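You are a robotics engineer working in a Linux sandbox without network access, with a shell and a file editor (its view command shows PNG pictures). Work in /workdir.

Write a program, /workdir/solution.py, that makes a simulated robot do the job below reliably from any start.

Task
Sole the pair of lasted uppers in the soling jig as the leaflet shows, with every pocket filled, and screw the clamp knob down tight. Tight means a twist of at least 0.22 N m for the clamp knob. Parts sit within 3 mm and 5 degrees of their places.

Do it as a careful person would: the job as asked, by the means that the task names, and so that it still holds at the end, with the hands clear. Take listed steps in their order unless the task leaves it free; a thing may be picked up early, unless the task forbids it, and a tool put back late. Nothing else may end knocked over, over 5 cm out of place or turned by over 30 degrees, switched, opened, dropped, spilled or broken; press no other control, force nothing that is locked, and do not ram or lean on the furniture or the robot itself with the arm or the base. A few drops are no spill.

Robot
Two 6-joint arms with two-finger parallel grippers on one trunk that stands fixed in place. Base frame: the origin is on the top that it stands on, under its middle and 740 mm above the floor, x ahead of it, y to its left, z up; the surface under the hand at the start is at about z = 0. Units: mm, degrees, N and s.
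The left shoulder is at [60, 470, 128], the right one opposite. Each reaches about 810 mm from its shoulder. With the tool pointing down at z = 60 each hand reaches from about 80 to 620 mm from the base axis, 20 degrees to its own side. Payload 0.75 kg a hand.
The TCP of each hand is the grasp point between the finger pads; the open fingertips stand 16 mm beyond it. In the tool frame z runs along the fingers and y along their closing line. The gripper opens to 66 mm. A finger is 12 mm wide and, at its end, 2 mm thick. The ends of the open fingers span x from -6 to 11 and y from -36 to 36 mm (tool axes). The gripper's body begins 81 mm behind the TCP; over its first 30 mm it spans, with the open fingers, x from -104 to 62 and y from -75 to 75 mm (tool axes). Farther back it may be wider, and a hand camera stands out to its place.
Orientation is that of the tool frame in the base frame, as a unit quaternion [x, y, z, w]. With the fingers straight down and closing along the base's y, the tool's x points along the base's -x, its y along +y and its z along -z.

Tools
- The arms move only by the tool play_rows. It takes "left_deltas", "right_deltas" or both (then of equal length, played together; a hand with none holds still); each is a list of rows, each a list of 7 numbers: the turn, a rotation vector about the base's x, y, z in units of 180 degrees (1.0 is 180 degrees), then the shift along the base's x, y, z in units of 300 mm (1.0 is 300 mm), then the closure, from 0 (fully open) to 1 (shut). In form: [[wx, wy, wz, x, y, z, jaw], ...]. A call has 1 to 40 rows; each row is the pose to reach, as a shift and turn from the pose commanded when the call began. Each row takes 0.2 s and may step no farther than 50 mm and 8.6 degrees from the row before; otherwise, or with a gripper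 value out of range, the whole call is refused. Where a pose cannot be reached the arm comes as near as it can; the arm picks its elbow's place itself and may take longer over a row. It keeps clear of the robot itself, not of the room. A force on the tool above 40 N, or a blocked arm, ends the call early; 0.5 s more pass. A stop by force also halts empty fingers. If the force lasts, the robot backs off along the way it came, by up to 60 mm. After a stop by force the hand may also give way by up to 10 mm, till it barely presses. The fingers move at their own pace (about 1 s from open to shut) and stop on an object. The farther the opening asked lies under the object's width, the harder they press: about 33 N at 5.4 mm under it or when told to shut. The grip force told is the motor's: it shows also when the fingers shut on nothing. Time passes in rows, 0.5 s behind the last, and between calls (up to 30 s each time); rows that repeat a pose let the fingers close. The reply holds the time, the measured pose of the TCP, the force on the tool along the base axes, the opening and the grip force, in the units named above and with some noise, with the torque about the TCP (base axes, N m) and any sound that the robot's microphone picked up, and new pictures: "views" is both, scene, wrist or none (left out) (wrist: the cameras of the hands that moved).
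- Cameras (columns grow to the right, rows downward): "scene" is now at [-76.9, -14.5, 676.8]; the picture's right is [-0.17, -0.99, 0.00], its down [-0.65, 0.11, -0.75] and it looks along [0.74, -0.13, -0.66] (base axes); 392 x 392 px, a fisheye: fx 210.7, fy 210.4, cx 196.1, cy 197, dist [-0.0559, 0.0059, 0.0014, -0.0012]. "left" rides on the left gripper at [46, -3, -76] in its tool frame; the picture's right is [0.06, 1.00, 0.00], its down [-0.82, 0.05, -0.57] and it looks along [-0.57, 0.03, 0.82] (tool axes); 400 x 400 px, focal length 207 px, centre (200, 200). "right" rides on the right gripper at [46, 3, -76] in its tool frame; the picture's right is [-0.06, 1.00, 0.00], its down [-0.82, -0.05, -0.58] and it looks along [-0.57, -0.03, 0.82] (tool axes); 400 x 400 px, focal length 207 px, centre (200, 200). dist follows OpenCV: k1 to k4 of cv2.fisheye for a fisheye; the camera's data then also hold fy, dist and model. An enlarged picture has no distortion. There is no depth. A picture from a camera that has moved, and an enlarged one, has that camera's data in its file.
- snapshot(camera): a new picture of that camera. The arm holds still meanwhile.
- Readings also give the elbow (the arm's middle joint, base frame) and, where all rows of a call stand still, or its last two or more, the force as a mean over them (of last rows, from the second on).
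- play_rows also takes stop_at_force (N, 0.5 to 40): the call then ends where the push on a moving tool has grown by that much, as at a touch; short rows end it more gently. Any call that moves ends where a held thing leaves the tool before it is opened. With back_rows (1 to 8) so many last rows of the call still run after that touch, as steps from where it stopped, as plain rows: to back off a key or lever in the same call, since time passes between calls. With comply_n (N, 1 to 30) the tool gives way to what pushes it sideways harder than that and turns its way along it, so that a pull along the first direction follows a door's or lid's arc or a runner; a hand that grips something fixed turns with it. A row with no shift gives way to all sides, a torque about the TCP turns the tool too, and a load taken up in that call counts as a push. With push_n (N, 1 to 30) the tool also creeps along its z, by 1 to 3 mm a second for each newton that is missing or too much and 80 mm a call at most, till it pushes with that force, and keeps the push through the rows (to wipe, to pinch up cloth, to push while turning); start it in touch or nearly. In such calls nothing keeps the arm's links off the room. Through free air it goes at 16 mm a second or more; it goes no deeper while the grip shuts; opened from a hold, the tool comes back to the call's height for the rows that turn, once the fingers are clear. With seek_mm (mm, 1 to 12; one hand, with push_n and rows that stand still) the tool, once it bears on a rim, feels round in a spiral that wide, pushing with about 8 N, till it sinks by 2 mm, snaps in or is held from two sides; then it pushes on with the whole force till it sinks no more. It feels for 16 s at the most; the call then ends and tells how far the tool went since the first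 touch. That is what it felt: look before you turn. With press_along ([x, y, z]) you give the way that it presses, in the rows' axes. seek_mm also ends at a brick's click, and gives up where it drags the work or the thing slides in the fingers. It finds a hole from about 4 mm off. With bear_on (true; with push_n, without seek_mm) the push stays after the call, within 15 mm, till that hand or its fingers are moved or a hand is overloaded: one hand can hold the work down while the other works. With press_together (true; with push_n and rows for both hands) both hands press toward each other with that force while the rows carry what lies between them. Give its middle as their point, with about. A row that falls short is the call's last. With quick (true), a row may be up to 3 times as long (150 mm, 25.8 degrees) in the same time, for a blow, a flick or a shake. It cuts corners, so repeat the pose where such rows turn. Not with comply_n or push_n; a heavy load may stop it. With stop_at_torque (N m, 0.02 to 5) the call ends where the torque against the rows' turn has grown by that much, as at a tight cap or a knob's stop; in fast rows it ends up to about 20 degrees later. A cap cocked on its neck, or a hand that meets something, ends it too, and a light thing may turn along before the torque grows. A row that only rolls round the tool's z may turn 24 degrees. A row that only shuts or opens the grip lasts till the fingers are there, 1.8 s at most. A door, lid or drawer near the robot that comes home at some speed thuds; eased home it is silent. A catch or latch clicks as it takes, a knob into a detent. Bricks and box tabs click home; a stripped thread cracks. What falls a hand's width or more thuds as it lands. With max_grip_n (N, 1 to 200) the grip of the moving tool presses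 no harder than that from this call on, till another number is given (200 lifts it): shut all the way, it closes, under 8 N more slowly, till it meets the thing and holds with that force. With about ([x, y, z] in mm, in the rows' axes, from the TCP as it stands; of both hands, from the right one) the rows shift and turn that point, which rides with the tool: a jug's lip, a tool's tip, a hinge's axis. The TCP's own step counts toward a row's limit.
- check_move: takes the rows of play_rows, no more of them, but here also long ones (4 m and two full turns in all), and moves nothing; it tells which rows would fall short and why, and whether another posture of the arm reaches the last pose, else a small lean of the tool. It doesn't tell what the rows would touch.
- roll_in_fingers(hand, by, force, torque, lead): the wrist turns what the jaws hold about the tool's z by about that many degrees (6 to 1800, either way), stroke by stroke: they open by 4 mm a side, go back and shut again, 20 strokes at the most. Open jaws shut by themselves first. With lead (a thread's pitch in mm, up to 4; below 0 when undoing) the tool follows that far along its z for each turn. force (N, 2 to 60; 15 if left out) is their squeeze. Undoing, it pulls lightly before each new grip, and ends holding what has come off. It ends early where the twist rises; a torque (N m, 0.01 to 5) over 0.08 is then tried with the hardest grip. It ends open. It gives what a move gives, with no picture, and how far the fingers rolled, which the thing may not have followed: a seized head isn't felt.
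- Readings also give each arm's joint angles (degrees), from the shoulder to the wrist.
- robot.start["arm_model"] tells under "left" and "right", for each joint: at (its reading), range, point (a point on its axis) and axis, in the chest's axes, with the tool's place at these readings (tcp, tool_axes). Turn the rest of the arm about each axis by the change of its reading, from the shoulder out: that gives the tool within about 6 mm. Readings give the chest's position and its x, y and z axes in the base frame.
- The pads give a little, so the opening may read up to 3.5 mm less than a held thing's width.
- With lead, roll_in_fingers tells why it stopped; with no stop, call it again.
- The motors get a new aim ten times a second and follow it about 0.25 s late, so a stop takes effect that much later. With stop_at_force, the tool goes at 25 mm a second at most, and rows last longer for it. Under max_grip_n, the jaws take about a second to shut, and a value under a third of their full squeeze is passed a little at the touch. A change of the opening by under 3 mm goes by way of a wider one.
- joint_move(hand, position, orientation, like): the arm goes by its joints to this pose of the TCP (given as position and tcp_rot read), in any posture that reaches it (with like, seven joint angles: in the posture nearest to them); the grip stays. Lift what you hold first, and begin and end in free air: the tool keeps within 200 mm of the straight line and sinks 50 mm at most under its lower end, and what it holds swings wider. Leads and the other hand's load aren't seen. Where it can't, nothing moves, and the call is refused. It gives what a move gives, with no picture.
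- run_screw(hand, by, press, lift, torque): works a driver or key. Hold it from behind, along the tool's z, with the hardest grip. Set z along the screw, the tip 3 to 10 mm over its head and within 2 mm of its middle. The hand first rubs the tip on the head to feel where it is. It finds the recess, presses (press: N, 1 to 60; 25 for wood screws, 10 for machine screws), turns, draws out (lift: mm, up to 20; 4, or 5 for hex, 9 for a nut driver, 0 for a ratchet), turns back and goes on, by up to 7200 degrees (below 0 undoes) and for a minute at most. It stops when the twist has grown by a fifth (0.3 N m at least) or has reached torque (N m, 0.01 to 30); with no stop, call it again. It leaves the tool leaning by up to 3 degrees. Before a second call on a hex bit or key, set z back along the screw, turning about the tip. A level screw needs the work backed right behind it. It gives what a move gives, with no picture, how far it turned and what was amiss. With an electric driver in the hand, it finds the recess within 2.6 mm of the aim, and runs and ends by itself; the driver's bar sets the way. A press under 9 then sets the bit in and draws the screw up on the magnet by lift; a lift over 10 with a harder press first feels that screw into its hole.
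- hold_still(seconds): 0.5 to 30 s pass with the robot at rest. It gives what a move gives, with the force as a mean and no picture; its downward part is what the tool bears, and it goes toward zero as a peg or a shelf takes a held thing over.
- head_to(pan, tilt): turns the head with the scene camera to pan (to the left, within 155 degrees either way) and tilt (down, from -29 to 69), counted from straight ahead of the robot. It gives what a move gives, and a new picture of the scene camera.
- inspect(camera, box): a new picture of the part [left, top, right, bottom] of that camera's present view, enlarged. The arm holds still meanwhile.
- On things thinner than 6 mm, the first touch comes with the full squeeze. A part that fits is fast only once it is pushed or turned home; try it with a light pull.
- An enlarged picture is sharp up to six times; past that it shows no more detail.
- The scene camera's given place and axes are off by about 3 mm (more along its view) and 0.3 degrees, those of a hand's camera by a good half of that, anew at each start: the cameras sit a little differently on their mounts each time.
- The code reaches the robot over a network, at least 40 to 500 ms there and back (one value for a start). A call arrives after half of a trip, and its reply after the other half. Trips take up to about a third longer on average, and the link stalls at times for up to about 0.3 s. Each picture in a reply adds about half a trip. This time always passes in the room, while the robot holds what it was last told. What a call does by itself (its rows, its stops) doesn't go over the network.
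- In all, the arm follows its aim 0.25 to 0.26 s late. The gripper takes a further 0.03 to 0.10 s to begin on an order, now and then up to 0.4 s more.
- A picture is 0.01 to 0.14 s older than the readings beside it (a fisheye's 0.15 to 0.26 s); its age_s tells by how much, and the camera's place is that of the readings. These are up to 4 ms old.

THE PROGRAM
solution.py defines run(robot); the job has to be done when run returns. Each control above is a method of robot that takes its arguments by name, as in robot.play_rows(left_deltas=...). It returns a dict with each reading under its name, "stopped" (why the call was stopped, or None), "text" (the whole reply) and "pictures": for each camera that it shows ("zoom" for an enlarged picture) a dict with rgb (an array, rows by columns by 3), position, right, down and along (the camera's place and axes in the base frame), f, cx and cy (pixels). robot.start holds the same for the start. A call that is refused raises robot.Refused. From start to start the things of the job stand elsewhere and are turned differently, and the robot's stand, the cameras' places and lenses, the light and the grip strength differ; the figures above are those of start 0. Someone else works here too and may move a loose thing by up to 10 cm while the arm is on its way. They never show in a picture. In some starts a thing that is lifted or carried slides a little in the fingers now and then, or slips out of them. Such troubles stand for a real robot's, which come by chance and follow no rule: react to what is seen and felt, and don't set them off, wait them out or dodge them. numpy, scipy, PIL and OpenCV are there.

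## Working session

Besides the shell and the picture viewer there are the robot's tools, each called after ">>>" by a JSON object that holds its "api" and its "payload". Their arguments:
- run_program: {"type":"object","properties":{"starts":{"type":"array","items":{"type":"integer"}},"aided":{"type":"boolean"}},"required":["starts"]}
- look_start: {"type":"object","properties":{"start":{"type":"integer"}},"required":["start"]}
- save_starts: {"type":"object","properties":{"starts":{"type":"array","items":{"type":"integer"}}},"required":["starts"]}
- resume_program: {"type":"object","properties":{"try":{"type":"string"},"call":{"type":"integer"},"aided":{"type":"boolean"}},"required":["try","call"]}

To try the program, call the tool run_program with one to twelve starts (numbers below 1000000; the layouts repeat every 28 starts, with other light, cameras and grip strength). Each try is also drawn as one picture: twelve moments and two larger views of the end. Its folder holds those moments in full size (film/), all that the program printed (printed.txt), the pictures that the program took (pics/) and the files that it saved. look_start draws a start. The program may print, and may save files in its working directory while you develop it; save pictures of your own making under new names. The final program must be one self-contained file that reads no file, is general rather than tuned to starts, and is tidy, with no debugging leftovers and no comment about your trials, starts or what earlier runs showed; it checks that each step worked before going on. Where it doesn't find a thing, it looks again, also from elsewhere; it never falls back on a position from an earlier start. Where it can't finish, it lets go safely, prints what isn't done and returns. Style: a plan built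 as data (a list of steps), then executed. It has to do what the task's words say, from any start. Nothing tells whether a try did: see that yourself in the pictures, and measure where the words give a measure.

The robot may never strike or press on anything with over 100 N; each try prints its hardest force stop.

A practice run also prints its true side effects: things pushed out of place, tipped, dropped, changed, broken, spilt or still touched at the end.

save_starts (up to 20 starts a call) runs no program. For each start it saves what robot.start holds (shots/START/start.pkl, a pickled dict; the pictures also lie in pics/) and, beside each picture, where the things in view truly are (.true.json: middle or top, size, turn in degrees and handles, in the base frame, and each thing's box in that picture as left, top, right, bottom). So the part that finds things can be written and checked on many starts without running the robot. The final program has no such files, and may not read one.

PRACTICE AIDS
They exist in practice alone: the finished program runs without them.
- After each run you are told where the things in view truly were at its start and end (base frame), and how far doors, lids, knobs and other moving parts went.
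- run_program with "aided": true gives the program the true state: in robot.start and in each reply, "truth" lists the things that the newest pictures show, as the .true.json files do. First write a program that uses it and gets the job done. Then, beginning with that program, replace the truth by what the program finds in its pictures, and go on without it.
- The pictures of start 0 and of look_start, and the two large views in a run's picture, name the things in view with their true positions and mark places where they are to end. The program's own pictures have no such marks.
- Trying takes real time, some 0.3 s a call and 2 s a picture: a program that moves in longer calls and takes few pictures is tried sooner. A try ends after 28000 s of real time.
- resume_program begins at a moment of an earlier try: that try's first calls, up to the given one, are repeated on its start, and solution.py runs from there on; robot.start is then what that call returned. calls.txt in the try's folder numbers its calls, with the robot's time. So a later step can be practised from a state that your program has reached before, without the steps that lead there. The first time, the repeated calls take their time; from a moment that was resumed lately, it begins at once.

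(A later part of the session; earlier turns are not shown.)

>>> {"api": "run_program", "payload": {"starts": [1,2,3,4,6,8,10,11,13,14,15,16]}}

```text
start 1: the program ran to its end; ended at 427 s after 189 calls; force stops 0; side effects: none; picture: runs/024_start1/film.png
truly, at the start (base frame, mm): left outsole middle [437.0, 174.0, 5.0], turned 0.0 degrees; left midsole middle [450.0, 265.0, 11.0], turned 6.0 degrees; lasted left upper middle [526.0, 411.0, 41.0], turned -76.0 degrees; cushion pad middle [509.0, 118.0, 5.0], turned 97.0 degrees; heel light middle [199.0, 309.0, 5.0], turned -7.0 degrees; arch shank middle [328.0, 321.0, 5.0], turned 180.0 degrees; press cap middle [162.0, 135.0, 9.0], turned 4.0 degrees; right outsole middle [375.0, -211.0, 5.0], turned -16.0 degrees; right midsole middle [455.0, -340.0, 11.0], turned -9.0 degrees; lasted right upper middle [383.0, -440.0, 41.0], turned 10.0 degrees; cushion pad middle [298.0, -350.0, 5.0], turned -120.0 degrees; cushion pad middle [327.0, -309.0, 5.0], turned -79.0 degrees; heel light middle [150.0, -381.0, 5.0], turned 67.0 degrees; arch shank middle [695.0, -295.0, 5.0], turned -70.0 degrees; press cap middle [296.0, 254.0, 9.0], turned -125.0 degrees; press bar middle [560.0, -499.0, 6.0], turned -175.0 degrees
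truly, at the end (base frame, mm): left outsole middle [412.0, 40.0, 17.0], turned 0.0 degrees; left midsole middle [413.0, 40.0, 27.0], turned 0.0 degrees; lasted left upper middle [526.0, 411.0, 41.0], turned -76.0 degrees; cushion pad middle [438.0, 362.0, 5.0], turned -38.0 degrees; arch shank middle [417.0, 41.0, 27.0], turned 1.0 degrees; press cap middle [162.0, 135.0, 9.0], turned 4.0 degrees; right midsole middle [413.0, -81.0, 27.0], turned 0.0 degrees; lasted right upper middle [383.0, -440.0, 41.0], turned 10.0 degrees; cushion pad middle [298.0, -350.0, 5.0], turned -120.0 degrees; cushion pad middle [327.0, -309.0, 5.0], turned -79.0 degrees; heel light middle [150.0, -381.0, 5.0], turned 67.0 degrees; arch shank middle [695.0, -295.0, 5.0], turned -70.0 degrees; press cap middle [296.0, 254.0, 9.0], turned -125.0 degrees; press bar middle [560.0, -499.0, 6.0], turned -175.0 degrees; clamp knob middle [250.0, 22.0, 9.0], turned -79.0 degrees
right arch shank: the arch shank cannot be reached
right arch shank: the arch shank cannot be reached
right arch shank: the arch shank cannot be reached
right arch shank: the arch shank cannot be reached
right arch shank: the arch shank cannot be reached
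right arch shank: the arch shank cannot be reached
Not done: right arch shank, left heel light, right heel light, left heel pad, left outer pad, left inner pad, right heel pad, right outer pad, right inner pad, left upper, right upper, left cap, right cap, press bar, clamp knob, tightening
END calls 189 t 427.4 real 724

start 2: the program ran to its end; ended at 868 s after 362 calls; force stops 0; side effects: none; picture: runs/024_start2/film.png
truly, at the start (base frame, mm): left outsole middle [357.0, 174.0, 5.0], turned -10.0 degrees; left midsole middle [524.0, 284.0, 11.0], turned -8.0 degrees; lasted left upper middle [535.0, 419.0, 41.0], turned 123.0 degrees; cushion pad middle [183.0, 222.0, 5.0], turned -51.0 degrees; cushion pad middle [391.0, 409.0, 5.0], turned 59.0 degrees; heel light middle [196.0, 339.0, 5.0], turned -18.0 degrees; arch shank middle [316.0, 310.0, 5.0], turned 154.0 degrees; press cap middle [133.0, 100.0, 9.0], turned 84.0 degrees; right outsole middle [437.0, -202.0, 5.0], turned 7.0 degrees; right midsole middle [620.0, -347.0, 11.0], turned -136.0 degrees; lasted right upper middle [448.0, -307.0, 41.0], turned -173.0 degrees; cushion pad middle [280.0, 24.0, 5.0], turned 161.0 degrees; cushion pad middle [246.0, -314.0, 5.0], turned -111.0 degrees; arch shank middle [311.0, -249.0, 5.0], turned -56.0 degrees; press cap middle [213.0, 115.0, 9.0], turned 135.0 degrees; press bar middle [436.0, -510.0, 6.0], turned -11.0 degrees
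truly, at the end (base frame, mm): left outsole middle [412.0, 40.0, 17.0], turned 0.0 degrees; left midsole middle [412.0, 40.0, 27.0], turned 0.0 degrees; lasted left upper middle [535.0, 419.0, 41.0], turned 123.0 degrees; cushion pad middle [452.0, 49.0, 27.0], turned 33.0 degrees; cushion pad middle [453.0, 26.0, 27.0], turned 95.0 degrees; cushion pad middle [358.0, 41.0, 27.0], turned 161.0 degrees; heel light middle [383.0, 41.0, 27.0], turned 180.0 degrees; arch shank middle [416.0, 41.0, 27.0], turned 0.0 degrees; press cap middle [133.0, 100.0, 9.0], turned 84.0 degrees; right midsole middle [413.0, -80.0, 27.0], turned 0.0 degrees; lasted right upper middle [448.0, -307.0, 41.0], turned -173.0 degrees; cushion pad middle [178.0, -422.0, 5.0], turned -54.0 degrees; press cap middle [213.0, 115.0, 9.0], turned 135.0 degrees; press bar middle [436.0, -510.0, 6.0], turned -11.0 degrees; clamp knob middle [188.0, -4.0, 9.0], turned -69.0 degrees
right heel pad: the cushion pad is not flush with its pocket
right heel pad: the cushion pad cannot be reached
right heel pad: the cushion pad is not where it should be
right heel pad: the cushion pad cannot be reached
right heel pad: the cushion pad cannot be reached
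right heel pad: the cushion pad is not where it should be
Not done: right heel pad, right outer pad, right inner pad, left upper, right upper, left cap, right cap, press bar, clamp knob, tightening
END calls 362 t 867.8 real 1347

start 3: the program ran to its end; ended at 934 s after 337 calls; force stops 0; side effects: none; picture: runs/024_start3/film.png
truly, at the start (base frame, mm): left outsole middle [418.0, 160.0, 5.0], turned 174.0 degrees; left midsole middle [552.0, 296.0, 11.0], turned 150.0 degrees; lasted left upper middle [437.0, 443.0, 41.0], turned -11.0 degrees; cushion pad middle [185.0, 79.0, 5.0], turned 48.0 degrees; cushion pad middle [259.0, 430.0, 5.0], turned -128.0 degrees; heel light middle [275.0, 129.0, 5.0], turned 158.0 degrees; arch shank middle [252.0, 13.0, 5.0], turned -132.0 degrees; press cap middle [329.0, 248.0, 9.0], turned -133.0 degrees; right outsole middle [361.0, -235.0, 5.0], turned 22.0 degrees; right midsole middle [505.0, -372.0, 11.0], turned 2.0 degrees; lasted right upper middle [89.0, -291.0, 41.0], turned 177.0 degrees; cushion pad middle [491.0, -218.0, 5.0], turned -96.0 degrees; cushion pad middle [187.0, -129.0, 5.0], turned 74.0 degrees; heel light middle [284.0, -455.0, 5.0], turned 89.0 degrees; press cap middle [371.0, -411.0, 9.0], turned -28.0 degrees; press bar middle [662.0, -330.0, 6.0], turned -89.0 degrees
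truly, at the end (base frame, mm): left outsole middle [413.0, 41.0, 17.0], turned 1.0 degrees; left midsole middle [413.0, 41.0, 27.0], turned 1.0 degrees; lasted left upper middle [437.0, 443.0, 41.0], turned -11.0 degrees; cushion pad middle [359.0, 41.0, 27.0], turned -59.0 degrees; cushion pad middle [259.0, 430.0, 5.0], turned -128.0 degrees; heel light middle [385.0, 41.0, 27.0], turned -179.0 degrees; arch shank middle [418.0, 42.0, 27.0], turned -179.0 degrees; press cap middle [329.0, 248.0, 9.0], turned -133.0 degrees; right outsole middle [412.0, -80.0, 17.0], turned 0.0 degrees; right midsole middle [413.0, -80.0, 27.0], turned 0.0 degrees; lasted right upper middle [89.0, -291.0, 41.0], turned 177.0 degrees; cushion pad middle [491.0, -218.0, 5.0], turned -96.0 degrees; cushion pad middle [187.0, -129.0, 5.0], turned 74.0 degrees; cushion pad middle [605.0, -446.0, 5.0], turned 29.0 degrees; heel light middle [384.0, -81.0, 27.0], turned 0.0 degrees; arch shank middle [418.0, -81.0, 27.0], turned 180.0 degrees
left heel light: the heel light is not where it should be
left heel pad: the left midsole is not where it should be
left heel pad: the cushion pad cannot be reached
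left heel pad: the cushion pad cannot be reached
left heel pad: the cushion pad cannot be reached
left heel pad: the cushion pad cannot be reached
left heel pad: the cushion pad cannot be reached
Not done: left heel pad, left outer pad, left inner pad, right heel pad, right outer pad, right inner pad, left upper, right upper, left cap, right cap, press bar, clamp knob, tightening
END calls 337 t 933.6 real 1350

start 4: the program ran to its end; ended at 858 s after 308 calls; force stops 0; side effects: none; picture: runs/024_start4/film.png
truly, at the start (base frame, mm): left outsole middle [305.0, 215.0, 5.0], turned 3.0 degrees; left midsole middle [518.0, 320.0, 11.0], turned 7.0 degrees; lasted left upper middle [441.0, 485.0, 41.0], turned 55.0 degrees; cushion pad middle [271.0, 333.0, 5.0], turned 1.0 degrees; cushion pad middle [206.0, 151.0, 5.0], turned 17.0 degrees; heel light middle [206.0, 419.0, 5.0], turned -94.0 degrees; arch shank middle [260.0, 398.0, 5.0], turned 26.0 degrees; press cap middle [192.0, -54.0, 9.0], turned 90.0 degrees; right outsole middle [345.0, -178.0, 5.0], turned 0.0 degrees; right midsole middle [361.0, -289.0, 11.0], turned 5.0 degrees; lasted right upper middle [315.0, -445.0, 41.0], turned -66.0 degrees; cushion pad middle [194.0, 1.0, 5.0], turned -75.0 degrees; cushion pad middle [348.0, -115.0, 5.0], turned 154.0 degrees; press cap middle [215.0, -140.0, 9.0], turned -149.0 degrees; press bar middle [609.0, -279.0, 6.0], turned 89.0 degrees; clamp knob middle [130.0, 339.0, 9.0], turned -82.0 degrees
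truly, at the end (base frame, mm): left outsole middle [363.0, 90.0, 17.0], turned 0.0 degrees; left midsole middle [362.0, 90.0, 27.0], turned 0.0 degrees; lasted left upper middle [441.0, 485.0, 41.0], turned 55.0 degrees; cushion pad middle [271.0, 333.0, 5.0], turned 1.0 degrees; cushion pad middle [402.0, 99.0, 27.0], turned -151.0 degrees; cushion pad middle [308.0, 92.0, 27.0], turned -90.0 degrees; heel light middle [334.0, 92.0, 27.0], turned 0.0 degrees; arch shank middle [366.0, 92.0, 27.0], turned 0.0 degrees; press cap middle [192.0, -54.0, 9.0], turned 90.0 degrees; right outsole middle [362.0, -31.0, 17.0], turned 0.0 degrees; right midsole middle [362.0, -30.0, 27.0], turned 0.0 degrees; lasted right upper middle [390.0, -462.0, 41.0], turned -74.0 degrees; press cap middle [215.0, -140.0, 9.0], turned -149.0 degrees; press bar middle [609.0, -279.0, 6.0], turned 89.0 degrees; clamp knob middle [130.0, 339.0, 9.0], turned -82.0 degrees; left cavity frame middle [388.0, -789.0, 14.0], turned -90.0 degrees
left outer pad: the cushion pad is not flush with its pocket
left outer pad: the cushion pad cannot be reached
left outer pad: the cushion pad is not where it should be
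left outer pad: the cushion pad cannot be reached
left outer pad: the cushion pad cannot be reached
left outer pad: the cushion pad cannot be reached
Not done: left outer pad, left inner pad, right heel pad, right outer pad, right inner pad, left upper, right upper, left cap, right cap, press bar, clamp knob, tightening
END calls 308 t 857.3 real 1250

start 6: the program ran to its end; ended at 934 s after 354 calls; force stops 0; side effects: none; picture: runs/024_start6/film.png
truly, at the start (base frame, mm): left outsole middle [442.0, 165.0, 5.0], turned 6.0 degrees; left midsole middle [569.0, 321.0, 11.0], turned -75.0 degrees; lasted left upper middle [279.0, 453.0, 41.0], turned 140.0 degrees; cushion pad middle [477.0, 242.0, 5.0], turned 165.0 degrees; cushion pad middle [250.0, -2.0, 5.0], turned -168.0 degrees; cushion pad middle [405.0, 242.0, 5.0], turned 37.0 degrees; heel light middle [364.0, 275.0, 5.0], turned -159.0 degrees; arch shank middle [423.0, 484.0, 5.0], turned -24.0 degrees; press cap middle [231.0, 272.0, 9.0], turned 103.0 degrees; right outsole middle [431.0, -220.0, 5.0], turned -6.0 degrees; right midsole middle [444.0, -309.0, 11.0], turned -1.0 degrees; lasted right upper middle [482.0, -509.0, 41.0], turned 35.0 degrees; cushion pad middle [348.0, -400.0, 5.0], turned 130.0 degrees; heel light middle [230.0, -456.0, 5.0], turned -170.0 degrees; arch shank middle [169.0, -336.0, 5.0], turned -163.0 degrees; press cap middle [296.0, -303.0, 9.0], turned -65.0 degrees
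truly, at the end (base frame, mm): left outsole middle [412.0, 41.0, 17.0], turned 0.0 degrees; left midsole middle [412.0, 41.0, 27.0], turned 0.0 degrees; lasted left upper middle [279.0, 453.0, 41.0], turned 140.0 degrees; cushion pad middle [453.0, 50.0, 27.0], turned 96.0 degrees; cushion pad middle [358.0, 42.0, 27.0], turned 143.0 degrees; heel light middle [384.0, 42.0, 27.0], turned -180.0 degrees; arch shank middle [417.0, 43.0, 27.0], turned -180.0 degrees; press cap middle [231.0, 272.0, 9.0], turned 103.0 degrees; right outsole middle [413.0, -80.0, 17.0], turned 0.0 degrees; right midsole middle [413.0, -80.0, 27.0], turned 0.0 degrees; lasted right upper middle [482.0, -509.0, 41.0], turned 35.0 degrees; cushion pad middle [495.0, -400.0, 5.0], turned -46.0 degrees; cushion pad middle [348.0, -400.0, 5.0], turned 130.0 degrees; press cap middle [296.0, -303.0, 9.0], turned -65.0 degrees; press bar middle [621.0, -310.0, 6.0], turned -15.0 degrees; clamp knob middle [308.0, 157.0, 9.0], turned -90.0 degrees
left midsole: the left midsole is not where it should be
left outer pad: the left midsole is not where it should be
left outer pad: the cushion pad cannot be reached
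left outer pad: the cushion pad cannot be reached
left outer pad: the cushion pad cannot be reached
left outer pad: the cushion pad cannot be reached
left outer pad: the cushion pad cannot be reached
Not done: left outer pad, left inner pad, right heel pad, right outer pad, right inner pad, left upper, right upper, left cap, right cap, press bar, clamp knob, tightening
END calls 354 t 933.7 real 1378

start 8: the program ran to its end; ended at 520 s after 223 calls; force stops 0; side effects: none; picture: runs/024_start8/film.png
truly, at the start (base frame, mm): left outsole middle [427.0, 170.0, 5.0], turned 1.0 degrees; left midsole middle [550.0, 259.0, 11.0], turned -2.0 degrees; lasted left upper middle [478.0, 364.0, 41.0], turned -11.0 degrees; cushion pad middle [218.0, 266.0, 5.0], turned 71.0 degrees; cushion pad middle [294.0, 477.0, 5.0], turned 60.0 degrees; heel light middle [398.0, 445.0, 5.0], turned -96.0 degrees; arch shank middle [134.0, 279.0, 5.0], turned -172.0 degrees; press cap middle [156.0, 83.0, 9.0], turned -51.0 degrees; right outsole middle [432.0, -242.0, 5.0], turned -5.0 degrees; right midsole middle [511.0, -452.0, 11.0], turned -90.0 degrees; lasted right upper middle [274.0, -463.0, 41.0], turned -66.0 degrees; cushion pad middle [237.0, -160.0, 5.0], turned -33.0 degrees; cushion pad middle [207.0, -261.0, 5.0], turned 78.0 degrees; cushion pad middle [283.0, -194.0, 5.0], turned 123.0 degrees; arch shank middle [263.0, -85.0, 5.0], turned -27.0 degrees; press cap middle [262.0, 115.0, 9.0], turned 176.0 degrees
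truly, at the end (base frame, mm): left midsole middle [412.0, 40.0, 27.0], turned 0.0 degrees; lasted left upper middle [478.0, 364.0, 41.0], turned -11.0 degrees; cushion pad middle [294.0, 477.0, 5.0], turned 60.0 degrees; heel light middle [398.0, 445.0, 5.0], turned -96.0 degrees; arch shank middle [417.0, 41.0, 27.0], turned 1.0 degrees; press cap middle [156.0, 83.0, 9.0], turned -51.0 degrees; right midsole middle [413.0, -80.0, 27.0], turned 0.0 degrees; lasted right upper middle [274.0, -463.0, 41.0], turned -66.0 degrees; cushion pad middle [207.0, -261.0, 5.0], turned 78.0 degrees; heel light middle [378.0, -442.0, 5.0], turned -148.0 degrees; press cap middle [262.0, 115.0, 9.0], turned 176.0 degrees; press bar middle [617.0, -332.0, 6.0], turned -72.0 degrees; clamp knob middle [151.0, -309.0, 9.0], turned 48.0 degrees
right arch shank: the arch shank is not flush with its pocket
right arch shank: the arch shank cannot be reached
right arch shank: the arch shank cannot be reached
right arch shank: the arch shank cannot be reached
right arch shank: the arch shank cannot be reached
right arch shank: the arch shank cannot be reached
Not done: right arch shank, left heel light, right heel light, left heel pad, left outer pad, left inner pad, right heel pad, right outer pad, right inner pad, left upper, right upper, left cap, right cap, press bar, clamp knob, tightening
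END calls 223 t 520.3 real 851

start 10: the program ran to its end; ended at 423 s after 198 calls; force stops 0; side effects: none; picture: runs/024_start10/film.png
truly, at the start (base frame, mm): left outsole middle [343.0, 159.0, 5.0], turned 1.0 degrees; left midsole middle [266.0, 308.0, 11.0], turned 180.0 degrees; lasted left upper middle [411.0, 448.0, 41.0], turned 68.0 degrees; cushion pad middle [226.0, 436.0, 5.0], turned -9.0 degrees; heel light middle [193.0, 42.0, 5.0], turned -170.0 degrees; press cap middle [157.0, 188.0, 9.0], turned -144.0 degrees; right outsole middle [292.0, -214.0, 5.0], turned 171.0 degrees; right midsole middle [556.0, -372.0, 11.0], turned 71.0 degrees; lasted right upper middle [277.0, -498.0, 41.0], turned -86.0 degrees; cushion pad middle [247.0, -381.0, 5.0], turned 90.0 degrees; cushion pad middle [150.0, -372.0, 5.0], turned -63.0 degrees; arch shank middle [109.0, -357.0, 5.0], turned 92.0 degrees; press cap middle [53.0, -327.0, 9.0], turned -147.0 degrees; press bar middle [398.0, -447.0, 6.0], turned 109.0 degrees; clamp knob middle [138.0, 116.0, 9.0], turned -62.0 degrees; soling leaflet middle [547.0, -18.0, 133.0], turned -91.0 degrees
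truly, at the end (base frame, mm): left outsole middle [313.0, 40.0, 17.0], turned 0.0 degrees; left midsole middle [313.0, 40.0, 27.0], turned 0.0 degrees; lasted left upper middle [411.0, 448.0, 41.0], turned 68.0 degrees; cushion pad middle [126.0, -77.0, 5.0], turned 64.0 degrees; cushion pad middle [95.0, 45.0, 5.0], turned -85.0 degrees; arch shank middle [318.0, 41.0, 27.0], turned -179.0 degrees; press cap middle [157.0, 188.0, 9.0], turned -144.0 degrees; right outsole middle [313.0, -81.0, 17.0], turned 0.0 degrees; right midsole middle [313.0, -81.0, 27.0], turned 0.0 degrees; lasted right upper middle [277.0, -498.0, 41.0], turned -86.0 degrees; cushion pad middle [73.0, -95.0, 5.0], turned 34.0 degrees; arch shank middle [109.0, -357.0, 5.0], turned 92.0 degrees; press cap middle [53.0, -327.0, 9.0], turned -147.0 degrees; press bar middle [398.0, -447.0, 6.0], turned 109.0 degrees; clamp knob middle [138.0, 116.0, 9.0], turned -62.0 degrees
ing moved
Not done: right arch shank, left heel light, right heel light, left heel pad, left outer pad, left inner pad, right heel pad, right outer pad, right inner pad, left upper, right upper, left cap, right cap, press bar, clamp knob, tightening
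clearing the hands: row 1 steps farther than a row can; nothing moved
clearing the hands: row 1 steps farther than a row can; nothing moved
clearing the hands: row 1 steps farther than a row can; nothing moved
clearing the hands: row 1 steps farther than a row can; nothing moved
clearing the hands: row 1 steps farther than a row can; nothing moved
clearing the hands: row 1 steps farther than a row can; nothing moved
END calls 188 t 419.5 real 658

start 11: the program ran to its end; ended at 780 s after 313 calls; force stops 0; side effects: none; picture: runs/024_start11/film.png
truly, at the start (base frame, mm): left outsole middle [396.0, 86.0, 5.0], turned 180.0 degrees; left midsole middle [494.0, 204.0, 11.0], turned 168.0 degrees; lasted left upper middle [287.0, 230.0, 41.0], turned -100.0 degrees; cushion pad middle [302.0, 428.0, 5.0], turned -166.0 degrees; heel light middle [233.0, -27.0, 5.0], turned 132.0 degrees; arch shank middle [81.0, 201.0, 5.0], turned 92.0 degrees; press cap middle [52.0, 107.0, 9.0], turned 26.0 degrees; right outsole middle [381.0, -243.0, 5.0], turned 1.0 degrees; right midsole middle [354.0, -344.0, 11.0], turned 4.0 degrees; lasted right upper middle [459.0, -521.0, 41.0], turned 108.0 degrees; cushion pad middle [257.0, -407.0, 5.0], turned 5.0 degrees; cushion pad middle [237.0, -292.0, 5.0], turned -72.0 degrees; heel light middle [25.0, -305.0, 5.0], turned -88.0 degrees; arch shank middle [48.0, -199.0, 5.0], turned 139.0 degrees; press cap middle [260.0, -475.0, 9.0], turned 24.0 degrees; press bar middle [591.0, -434.0, 6.0], turned -39.0 degrees
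truly, at the end (base frame, mm): left outsole middle [363.0, -9.0, 17.0], turned 0.0 degrees; left midsole middle [363.0, -10.0, 27.0], turned 1.0 degrees; lasted left upper middle [287.0, 230.0, 41.0], turned -100.0 degrees; cushion pad middle [302.0, 428.0, 5.0], turned -166.0 degrees; cushion pad middle [309.0, -9.0, 27.0], turned 158.0 degrees; heel light middle [335.0, -9.0, 27.0], turned 0.0 degrees; arch shank middle [367.0, -8.0, 27.0], turned -179.0 degrees; press cap middle [52.0, 107.0, 9.0], turned 26.0 degrees; right midsole middle [363.0, -130.0, 27.0], turned 0.0 degrees; lasted right upper middle [459.0, -521.0, 41.0], turned 108.0 degrees; cushion pad middle [257.0, -407.0, 5.0], turned 5.0 degrees; cushion pad middle [237.0, -292.0, 5.0], turned -72.0 degrees; press cap middle [260.0, -475.0, 9.0], turned 24.0 degrees; press bar middle [591.0, -434.0, 6.0], turned -39.0 degrees; clamp knob middle [144.0, 83.0, 9.0], turned -167.0 degrees
left heel pad: the cushion pad is not where it should be
left heel pad: the left midsole is not where it should be
left heel pad: the cushion pad cannot be reached
left heel pad: the cushion pad cannot be reached
left heel pad: the cushion pad cannot be reached
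left heel pad: the cushion pad cannot be reached
Not done: left heel pad, left outer pad, left inner pad, right heel pad, right outer pad, right inner pad, left upper, right upper, left cap, right cap, press bar, clamp knob, tightening
END calls 313 t 779.6 real 1225

start 13: the program ran to its end; ended at 361 s after 140 calls; force stops 0; side effects: none; picture: runs/024_start13/film.png
truly, at the start (base frame, mm): left outsole middle [441.0, 166.0, 5.0], turned -6.0 degrees; left midsole middle [145.0, 333.0, 11.0], turned -150.0 degrees; lasted left upper middle [610.0, 380.0, 41.0], turned 90.0 degrees; cushion pad middle [237.0, 96.0, 5.0], turned 78.0 degrees; cushion pad middle [323.0, 190.0, 5.0], turned -132.0 degrees; heel light middle [550.0, 381.0, 5.0], turned 66.0 degrees; arch shank middle [374.0, 332.0, 5.0], turned 152.0 degrees; press cap middle [220.0, -59.0, 9.0], turned 5.0 degrees; right outsole middle [629.0, -354.0, 5.0], turned 112.0 degrees; right midsole middle [431.0, -285.0, 11.0], turned 2.0 degrees; lasted right upper middle [490.0, -456.0, 41.0], turned 69.0 degrees; cushion pad middle [219.0, -256.0, 5.0], turned -173.0 degrees; cushion pad middle [378.0, -405.0, 5.0], turned -149.0 degrees; cushion pad middle [405.0, -448.0, 5.0], turned 98.0 degrees; arch shank middle [118.0, -181.0, 5.0], turned -113.0 degrees; press cap middle [272.0, -199.0, 9.0], turned -54.0 degrees
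truly, at the end (base frame, mm): left outsole middle [413.0, 41.0, 17.0], turned 0.0 degrees; left midsole middle [145.0, 333.0, 11.0], turned -150.0 degrees; lasted left upper middle [610.0, 380.0, 41.0], turned 90.0 degrees; cushion pad middle [498.0, 249.0, 5.0], turned 31.0 degrees; cushion pad middle [323.0, 190.0, 5.0], turned -132.0 degrees; heel light middle [550.0, 381.0, 5.0], turned 66.0 degrees; arch shank middle [374.0, 332.0, 5.0], turned 152.0 degrees; press cap middle [220.0, -59.0, 9.0], turned 5.0 degrees; right outsole middle [413.0, -81.0, 17.0], turned 0.0 degrees; right midsole middle [431.0, -285.0, 11.0], turned 2.0 degrees; lasted right upper middle [490.0, -456.0, 41.0], turned 69.0 degrees; cushion pad middle [219.0, -256.0, 5.0], turned -173.0 degrees; cushion pad middle [405.0, -448.0, 5.0], turned 98.0 degrees; arch shank middle [118.0, -181.0, 5.0], turned -113.0 degrees; press cap middle [272.0, -199.0, 9.0], turned -54.0 degrees; press bar middle [316.0, -343.0, 6.0], turned -92.0 degrees
e, left arch shank, right arch shank, left heel light, right heel light, left heel pad, left outer pad, left inner pad, right heel pad, right outer pad, right inner pad, left upper, right upper, left cap, right cap, press bar, clamp knob, tightening
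clearing the hands: row 6 steps farther than a row can; nothing moved
clearing the hands: row 6 steps farther than a row can; nothing moved
clearing the hands: row 6 steps farther than a row can; nothing moved
clearing the hands: row 6 steps farther than a row can; nothing moved
clearing the hands: row 6 steps farther than a row can; nothing moved
clearing the hands: row 6 steps farther than a row can; nothing moved
END calls 130 t 354.8 real 558

start 14: the program ran to its end; ended at 1118 s after 426 calls; force stops 0; side effects: none; picture: runs/024_start14/film.png
truly, at the start (base frame, mm): left outsole middle [264.0, 153.0, 5.0], turned 167.0 degrees; left midsole middle [471.0, 277.0, 11.0], turned -21.0 degrees; lasted left upper middle [203.0, 326.0, 41.0], turned 179.0 degrees; cushion pad middle [273.0, 48.0, 5.0], turned 29.0 degrees; cushion pad middle [312.0, 467.0, 5.0], turned 56.0 degrees; cushion pad middle [313.0, 236.0, 5.0], turned 140.0 degrees; heel light middle [140.0, 180.0, 5.0], turned -89.0 degrees; arch shank middle [396.0, 185.0, 5.0], turned -175.0 degrees; press cap middle [324.0, 350.0, 9.0], turned 104.0 degrees; right outsole middle [344.0, -217.0, 5.0], turned -1.0 degrees; right midsole middle [417.0, -313.0, 11.0], turned -1.0 degrees; lasted right upper middle [183.0, -317.0, 41.0], turned 158.0 degrees; cushion pad middle [551.0, -258.0, 5.0], turned -165.0 degrees; cushion pad middle [389.0, -474.0, 5.0], turned -33.0 degrees; cushion pad middle [412.0, -157.0, 5.0], turned 29.0 degrees; heel light middle [571.0, -478.0, 5.0], turned 26.0 degrees
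truly, at the end (base frame, mm): left outsole middle [413.0, 40.0, 17.0], turned 0.0 degrees; left midsole middle [413.0, 40.0, 27.0], turned 0.0 degrees; lasted left upper middle [203.0, 326.0, 41.0], turned 179.0 degrees; cushion pad middle [454.0, 50.0, 27.0], turned -170.0 degrees; cushion pad middle [359.0, 40.0, 27.0], turned 136.0 degrees; heel light middle [385.0, 41.0, 27.0], turned 0.0 degrees; arch shank middle [418.0, 42.0, 27.0], turned -180.0 degrees; press cap middle [324.0, 350.0, 9.0], turned 104.0 degrees; right outsole middle [413.0, -81.0, 17.0], turned 0.0 degrees; right midsole middle [413.0, -80.0, 27.0], turned 0.0 degrees; lasted right upper middle [183.0, -317.0, 41.0], turned 158.0 degrees; cushion pad middle [551.0, -258.0, 5.0], turned -165.0 degrees; cushion pad middle [389.0, -474.0, 5.0], turned -33.0 degrees; cushion pad middle [412.0, -157.0, 5.0], turned 29.0 degrees; press cap middle [162.0, -224.0, 9.0], turned -18.0 degrees; press bar middle [631.0, -343.0, 6.0], turned 175.0 degrees
left heel light: the heel light is not flush with its pocket
left heel light: the heel light is not flush with its pocket
left heel light: the heel light is not where it should be
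left outer pad: the left midsole is not where it should be
left outer pad: the cushion pad cannot be reached
left outer pad: the cushion pad cannot be reached
left outer pad: the cushion pad cannot be reached
left outer pad: the cushion pad cannot be reached
left outer pad: the cushion pad cannot be reached
Not done: left outer pad, left inner pad, right heel pad, right outer pad, right inner pad, left upper, right upper, left cap, right cap, press bar, clamp knob, tightening
END calls 426 t 1117.6 real 1566

start 15: the program ran to its end; ended at 780 s after 337 calls; force stops 0; side effects: none; picture: runs/024_start15/film.png
truly, at the start (base frame, mm): left outsole middle [380.0, 157.0, 5.0], turned 2.0 degrees; left midsole middle [538.0, 305.0, 11.0], turned 163.0 degrees; lasted left upper middle [385.0, 471.0, 41.0], turned 130.0 degrees; cushion pad middle [314.0, -172.0, 5.0], turned -25.0 degrees; cushion pad middle [292.0, 224.0, 5.0], turned 5.0 degrees; heel light middle [243.0, -61.0, 5.0], turned 40.0 degrees; arch shank middle [199.0, 214.0, 5.0], turned 107.0 degrees; press cap middle [359.0, 258.0, 9.0], turned -123.0 degrees; right outsole middle [437.0, -214.0, 5.0], turned 0.0 degrees; right midsole middle [425.0, -305.0, 11.0], turned -4.0 degrees; lasted right upper middle [461.0, -445.0, 41.0], turned 128.0 degrees; cushion pad middle [297.0, -330.0, 5.0], turned -136.0 degrees; cushion pad middle [328.0, -468.0, 5.0], turned -120.0 degrees; heel light middle [168.0, -266.0, 5.0], turned 80.0 degrees; arch shank middle [284.0, -399.0, 5.0], turned 89.0 degrees; press cap middle [198.0, -334.0, 9.0], turned -51.0 degrees
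truly, at the end (base frame, mm): left midsole middle [412.0, 41.0, 27.0], turned 0.0 degrees; lasted left upper middle [385.0, 471.0, 41.0], turned 130.0 degrees; cushion pad middle [357.0, 42.0, 27.0], turned -108.0 degrees; cushion pad middle [110.0, 166.0, 5.0], turned -86.0 degrees; heel light middle [383.0, 41.0, 27.0], turned 0.0 degrees; arch shank middle [416.0, 42.0, 27.0], turned 180.0 degrees; press cap middle [359.0, 258.0, 9.0], turned -123.0 degrees; right outsole middle [413.0, -80.0, 17.0], turned 0.0 degrees; right midsole middle [413.0, -80.0, 27.0], turned -1.0 degrees; lasted right upper middle [461.0, -445.0, 41.0], turned 128.0 degrees; cushion pad middle [222.0, -487.0, 5.0], turned -72.0 degrees; cushion pad middle [297.0, -330.0, 5.0], turned -136.0 degrees; cushion pad middle [328.0, -468.0, 5.0], turned -120.0 degrees; press cap middle [198.0, -334.0, 9.0], turned -51.0 degrees; press bar middle [625.0, -421.0, 6.0], turned -5.0 degrees; clamp knob middle [250.0, -191.0, 9.0], turned 167.0 degrees
right heel light: the fingers did not close on the heel light
left heel pad: the left midsole is not where it should be
left heel pad: the cushion pad cannot be reached
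left heel pad: the fingers did not close on the cushion pad
left heel pad: the fingers did not close on the cushion pad
left heel pad: the cushion pad cannot be reached
left heel pad: the fingers did not close on the cushion pad
Not done: left heel pad, left outer pad, left inner pad, right heel pad, right outer pad, right inner pad, left upper, right upper, left cap, right cap, press bar, clamp knob, tightening
END calls 337 t 779.8 real 1211

start 16: the program ran to its end; ended at 721 s after 309 calls; force stops 0; side effects: none; picture: runs/024_start16/film.png
truly, at the start (base frame, mm): left outsole middle [369.0, 214.0, 5.0], turned -1.0 degrees; left midsole middle [529.0, 328.0, 11.0], turned 87.0 degrees; lasted left upper middle [244.0, 507.0, 41.0], turned -171.0 degrees; heel light middle [257.0, 313.0, 5.0], turned 98.0 degrees; arch shank middle [266.0, 399.0, 5.0], turned 149.0 degrees; press cap middle [237.0, 203.0, 9.0], turned 83.0 degrees; right outsole middle [339.0, -169.0, 5.0], turned -4.0 degrees; right midsole middle [400.0, -293.0, 11.0], turned 16.0 degrees; lasted right upper middle [314.0, -422.0, 41.0], turned 20.0 degrees; cushion pad middle [220.0, -36.0, 5.0], turned 123.0 degrees; arch shank middle [191.0, -351.0, 5.0], turned 47.0 degrees; press cap middle [65.0, -217.0, 9.0], turned -94.0 degrees; press bar middle [592.0, -327.0, 6.0], turned 112.0 degrees; clamp knob middle [107.0, 179.0, 9.0], turned 56.0 degrees; soling leaflet middle [589.0, 4.0, 133.0], turned -91.0 degrees
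truly, at the end (base frame, mm): left outsole middle [362.0, 91.0, 17.0], turned 0.0 degrees; left midsole middle [362.0, 91.0, 27.0], turned 0.0 degrees; lasted left upper middle [244.0, 507.0, 41.0], turned -171.0 degrees; cushion pad middle [464.0, 404.0, 5.0], turned -30.0 degrees; cushion pad middle [308.0, 93.0, 27.0], turned 116.0 degrees; heel light middle [334.0, 92.0, 27.0], turned -1.0 degrees; arch shank middle [366.0, 93.0, 27.0], turned 180.0 degrees; press cap middle [237.0, 203.0, 9.0], turned 83.0 degrees; right outsole middle [362.0, -30.0, 17.0], turned 0.0 degrees; right midsole middle [362.0, -30.0, 27.0], turned 0.0 degrees; lasted right upper middle [314.0, -422.0, 41.0], turned 20.0 degrees; cushion pad middle [134.0, -146.0, 5.0], turned -50.0 degrees; cushion pad middle [220.0, -36.0, 5.0], turned 123.0 degrees; cushion pad middle [142.0, -40.0, 5.0], turned -43.0 degrees; heel light middle [334.0, -32.0, 27.0], turned 180.0 degrees; arch shank middle [367.0, -32.0, 27.0], turned 180.0 degrees
left outsole: the left outsole is not where it should be
left heel pad: the left midsole is not where it should be
left heel pad: the cushion pad cannot be reached
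left heel pad: the cushion pad cannot be reached
left heel pad: the cushion pad cannot be reached
left heel pad: the cushion pad cannot be reached
left heel pad: the cushion pad cannot be reached
Not done: left heel pad, left outer pad, left inner pad, right heel pad, right outer pad, right inner pad, left upper, right upper, left cap, right cap, press bar, clamp knob, tightening
END calls 309 t 720.8 real 1189
```

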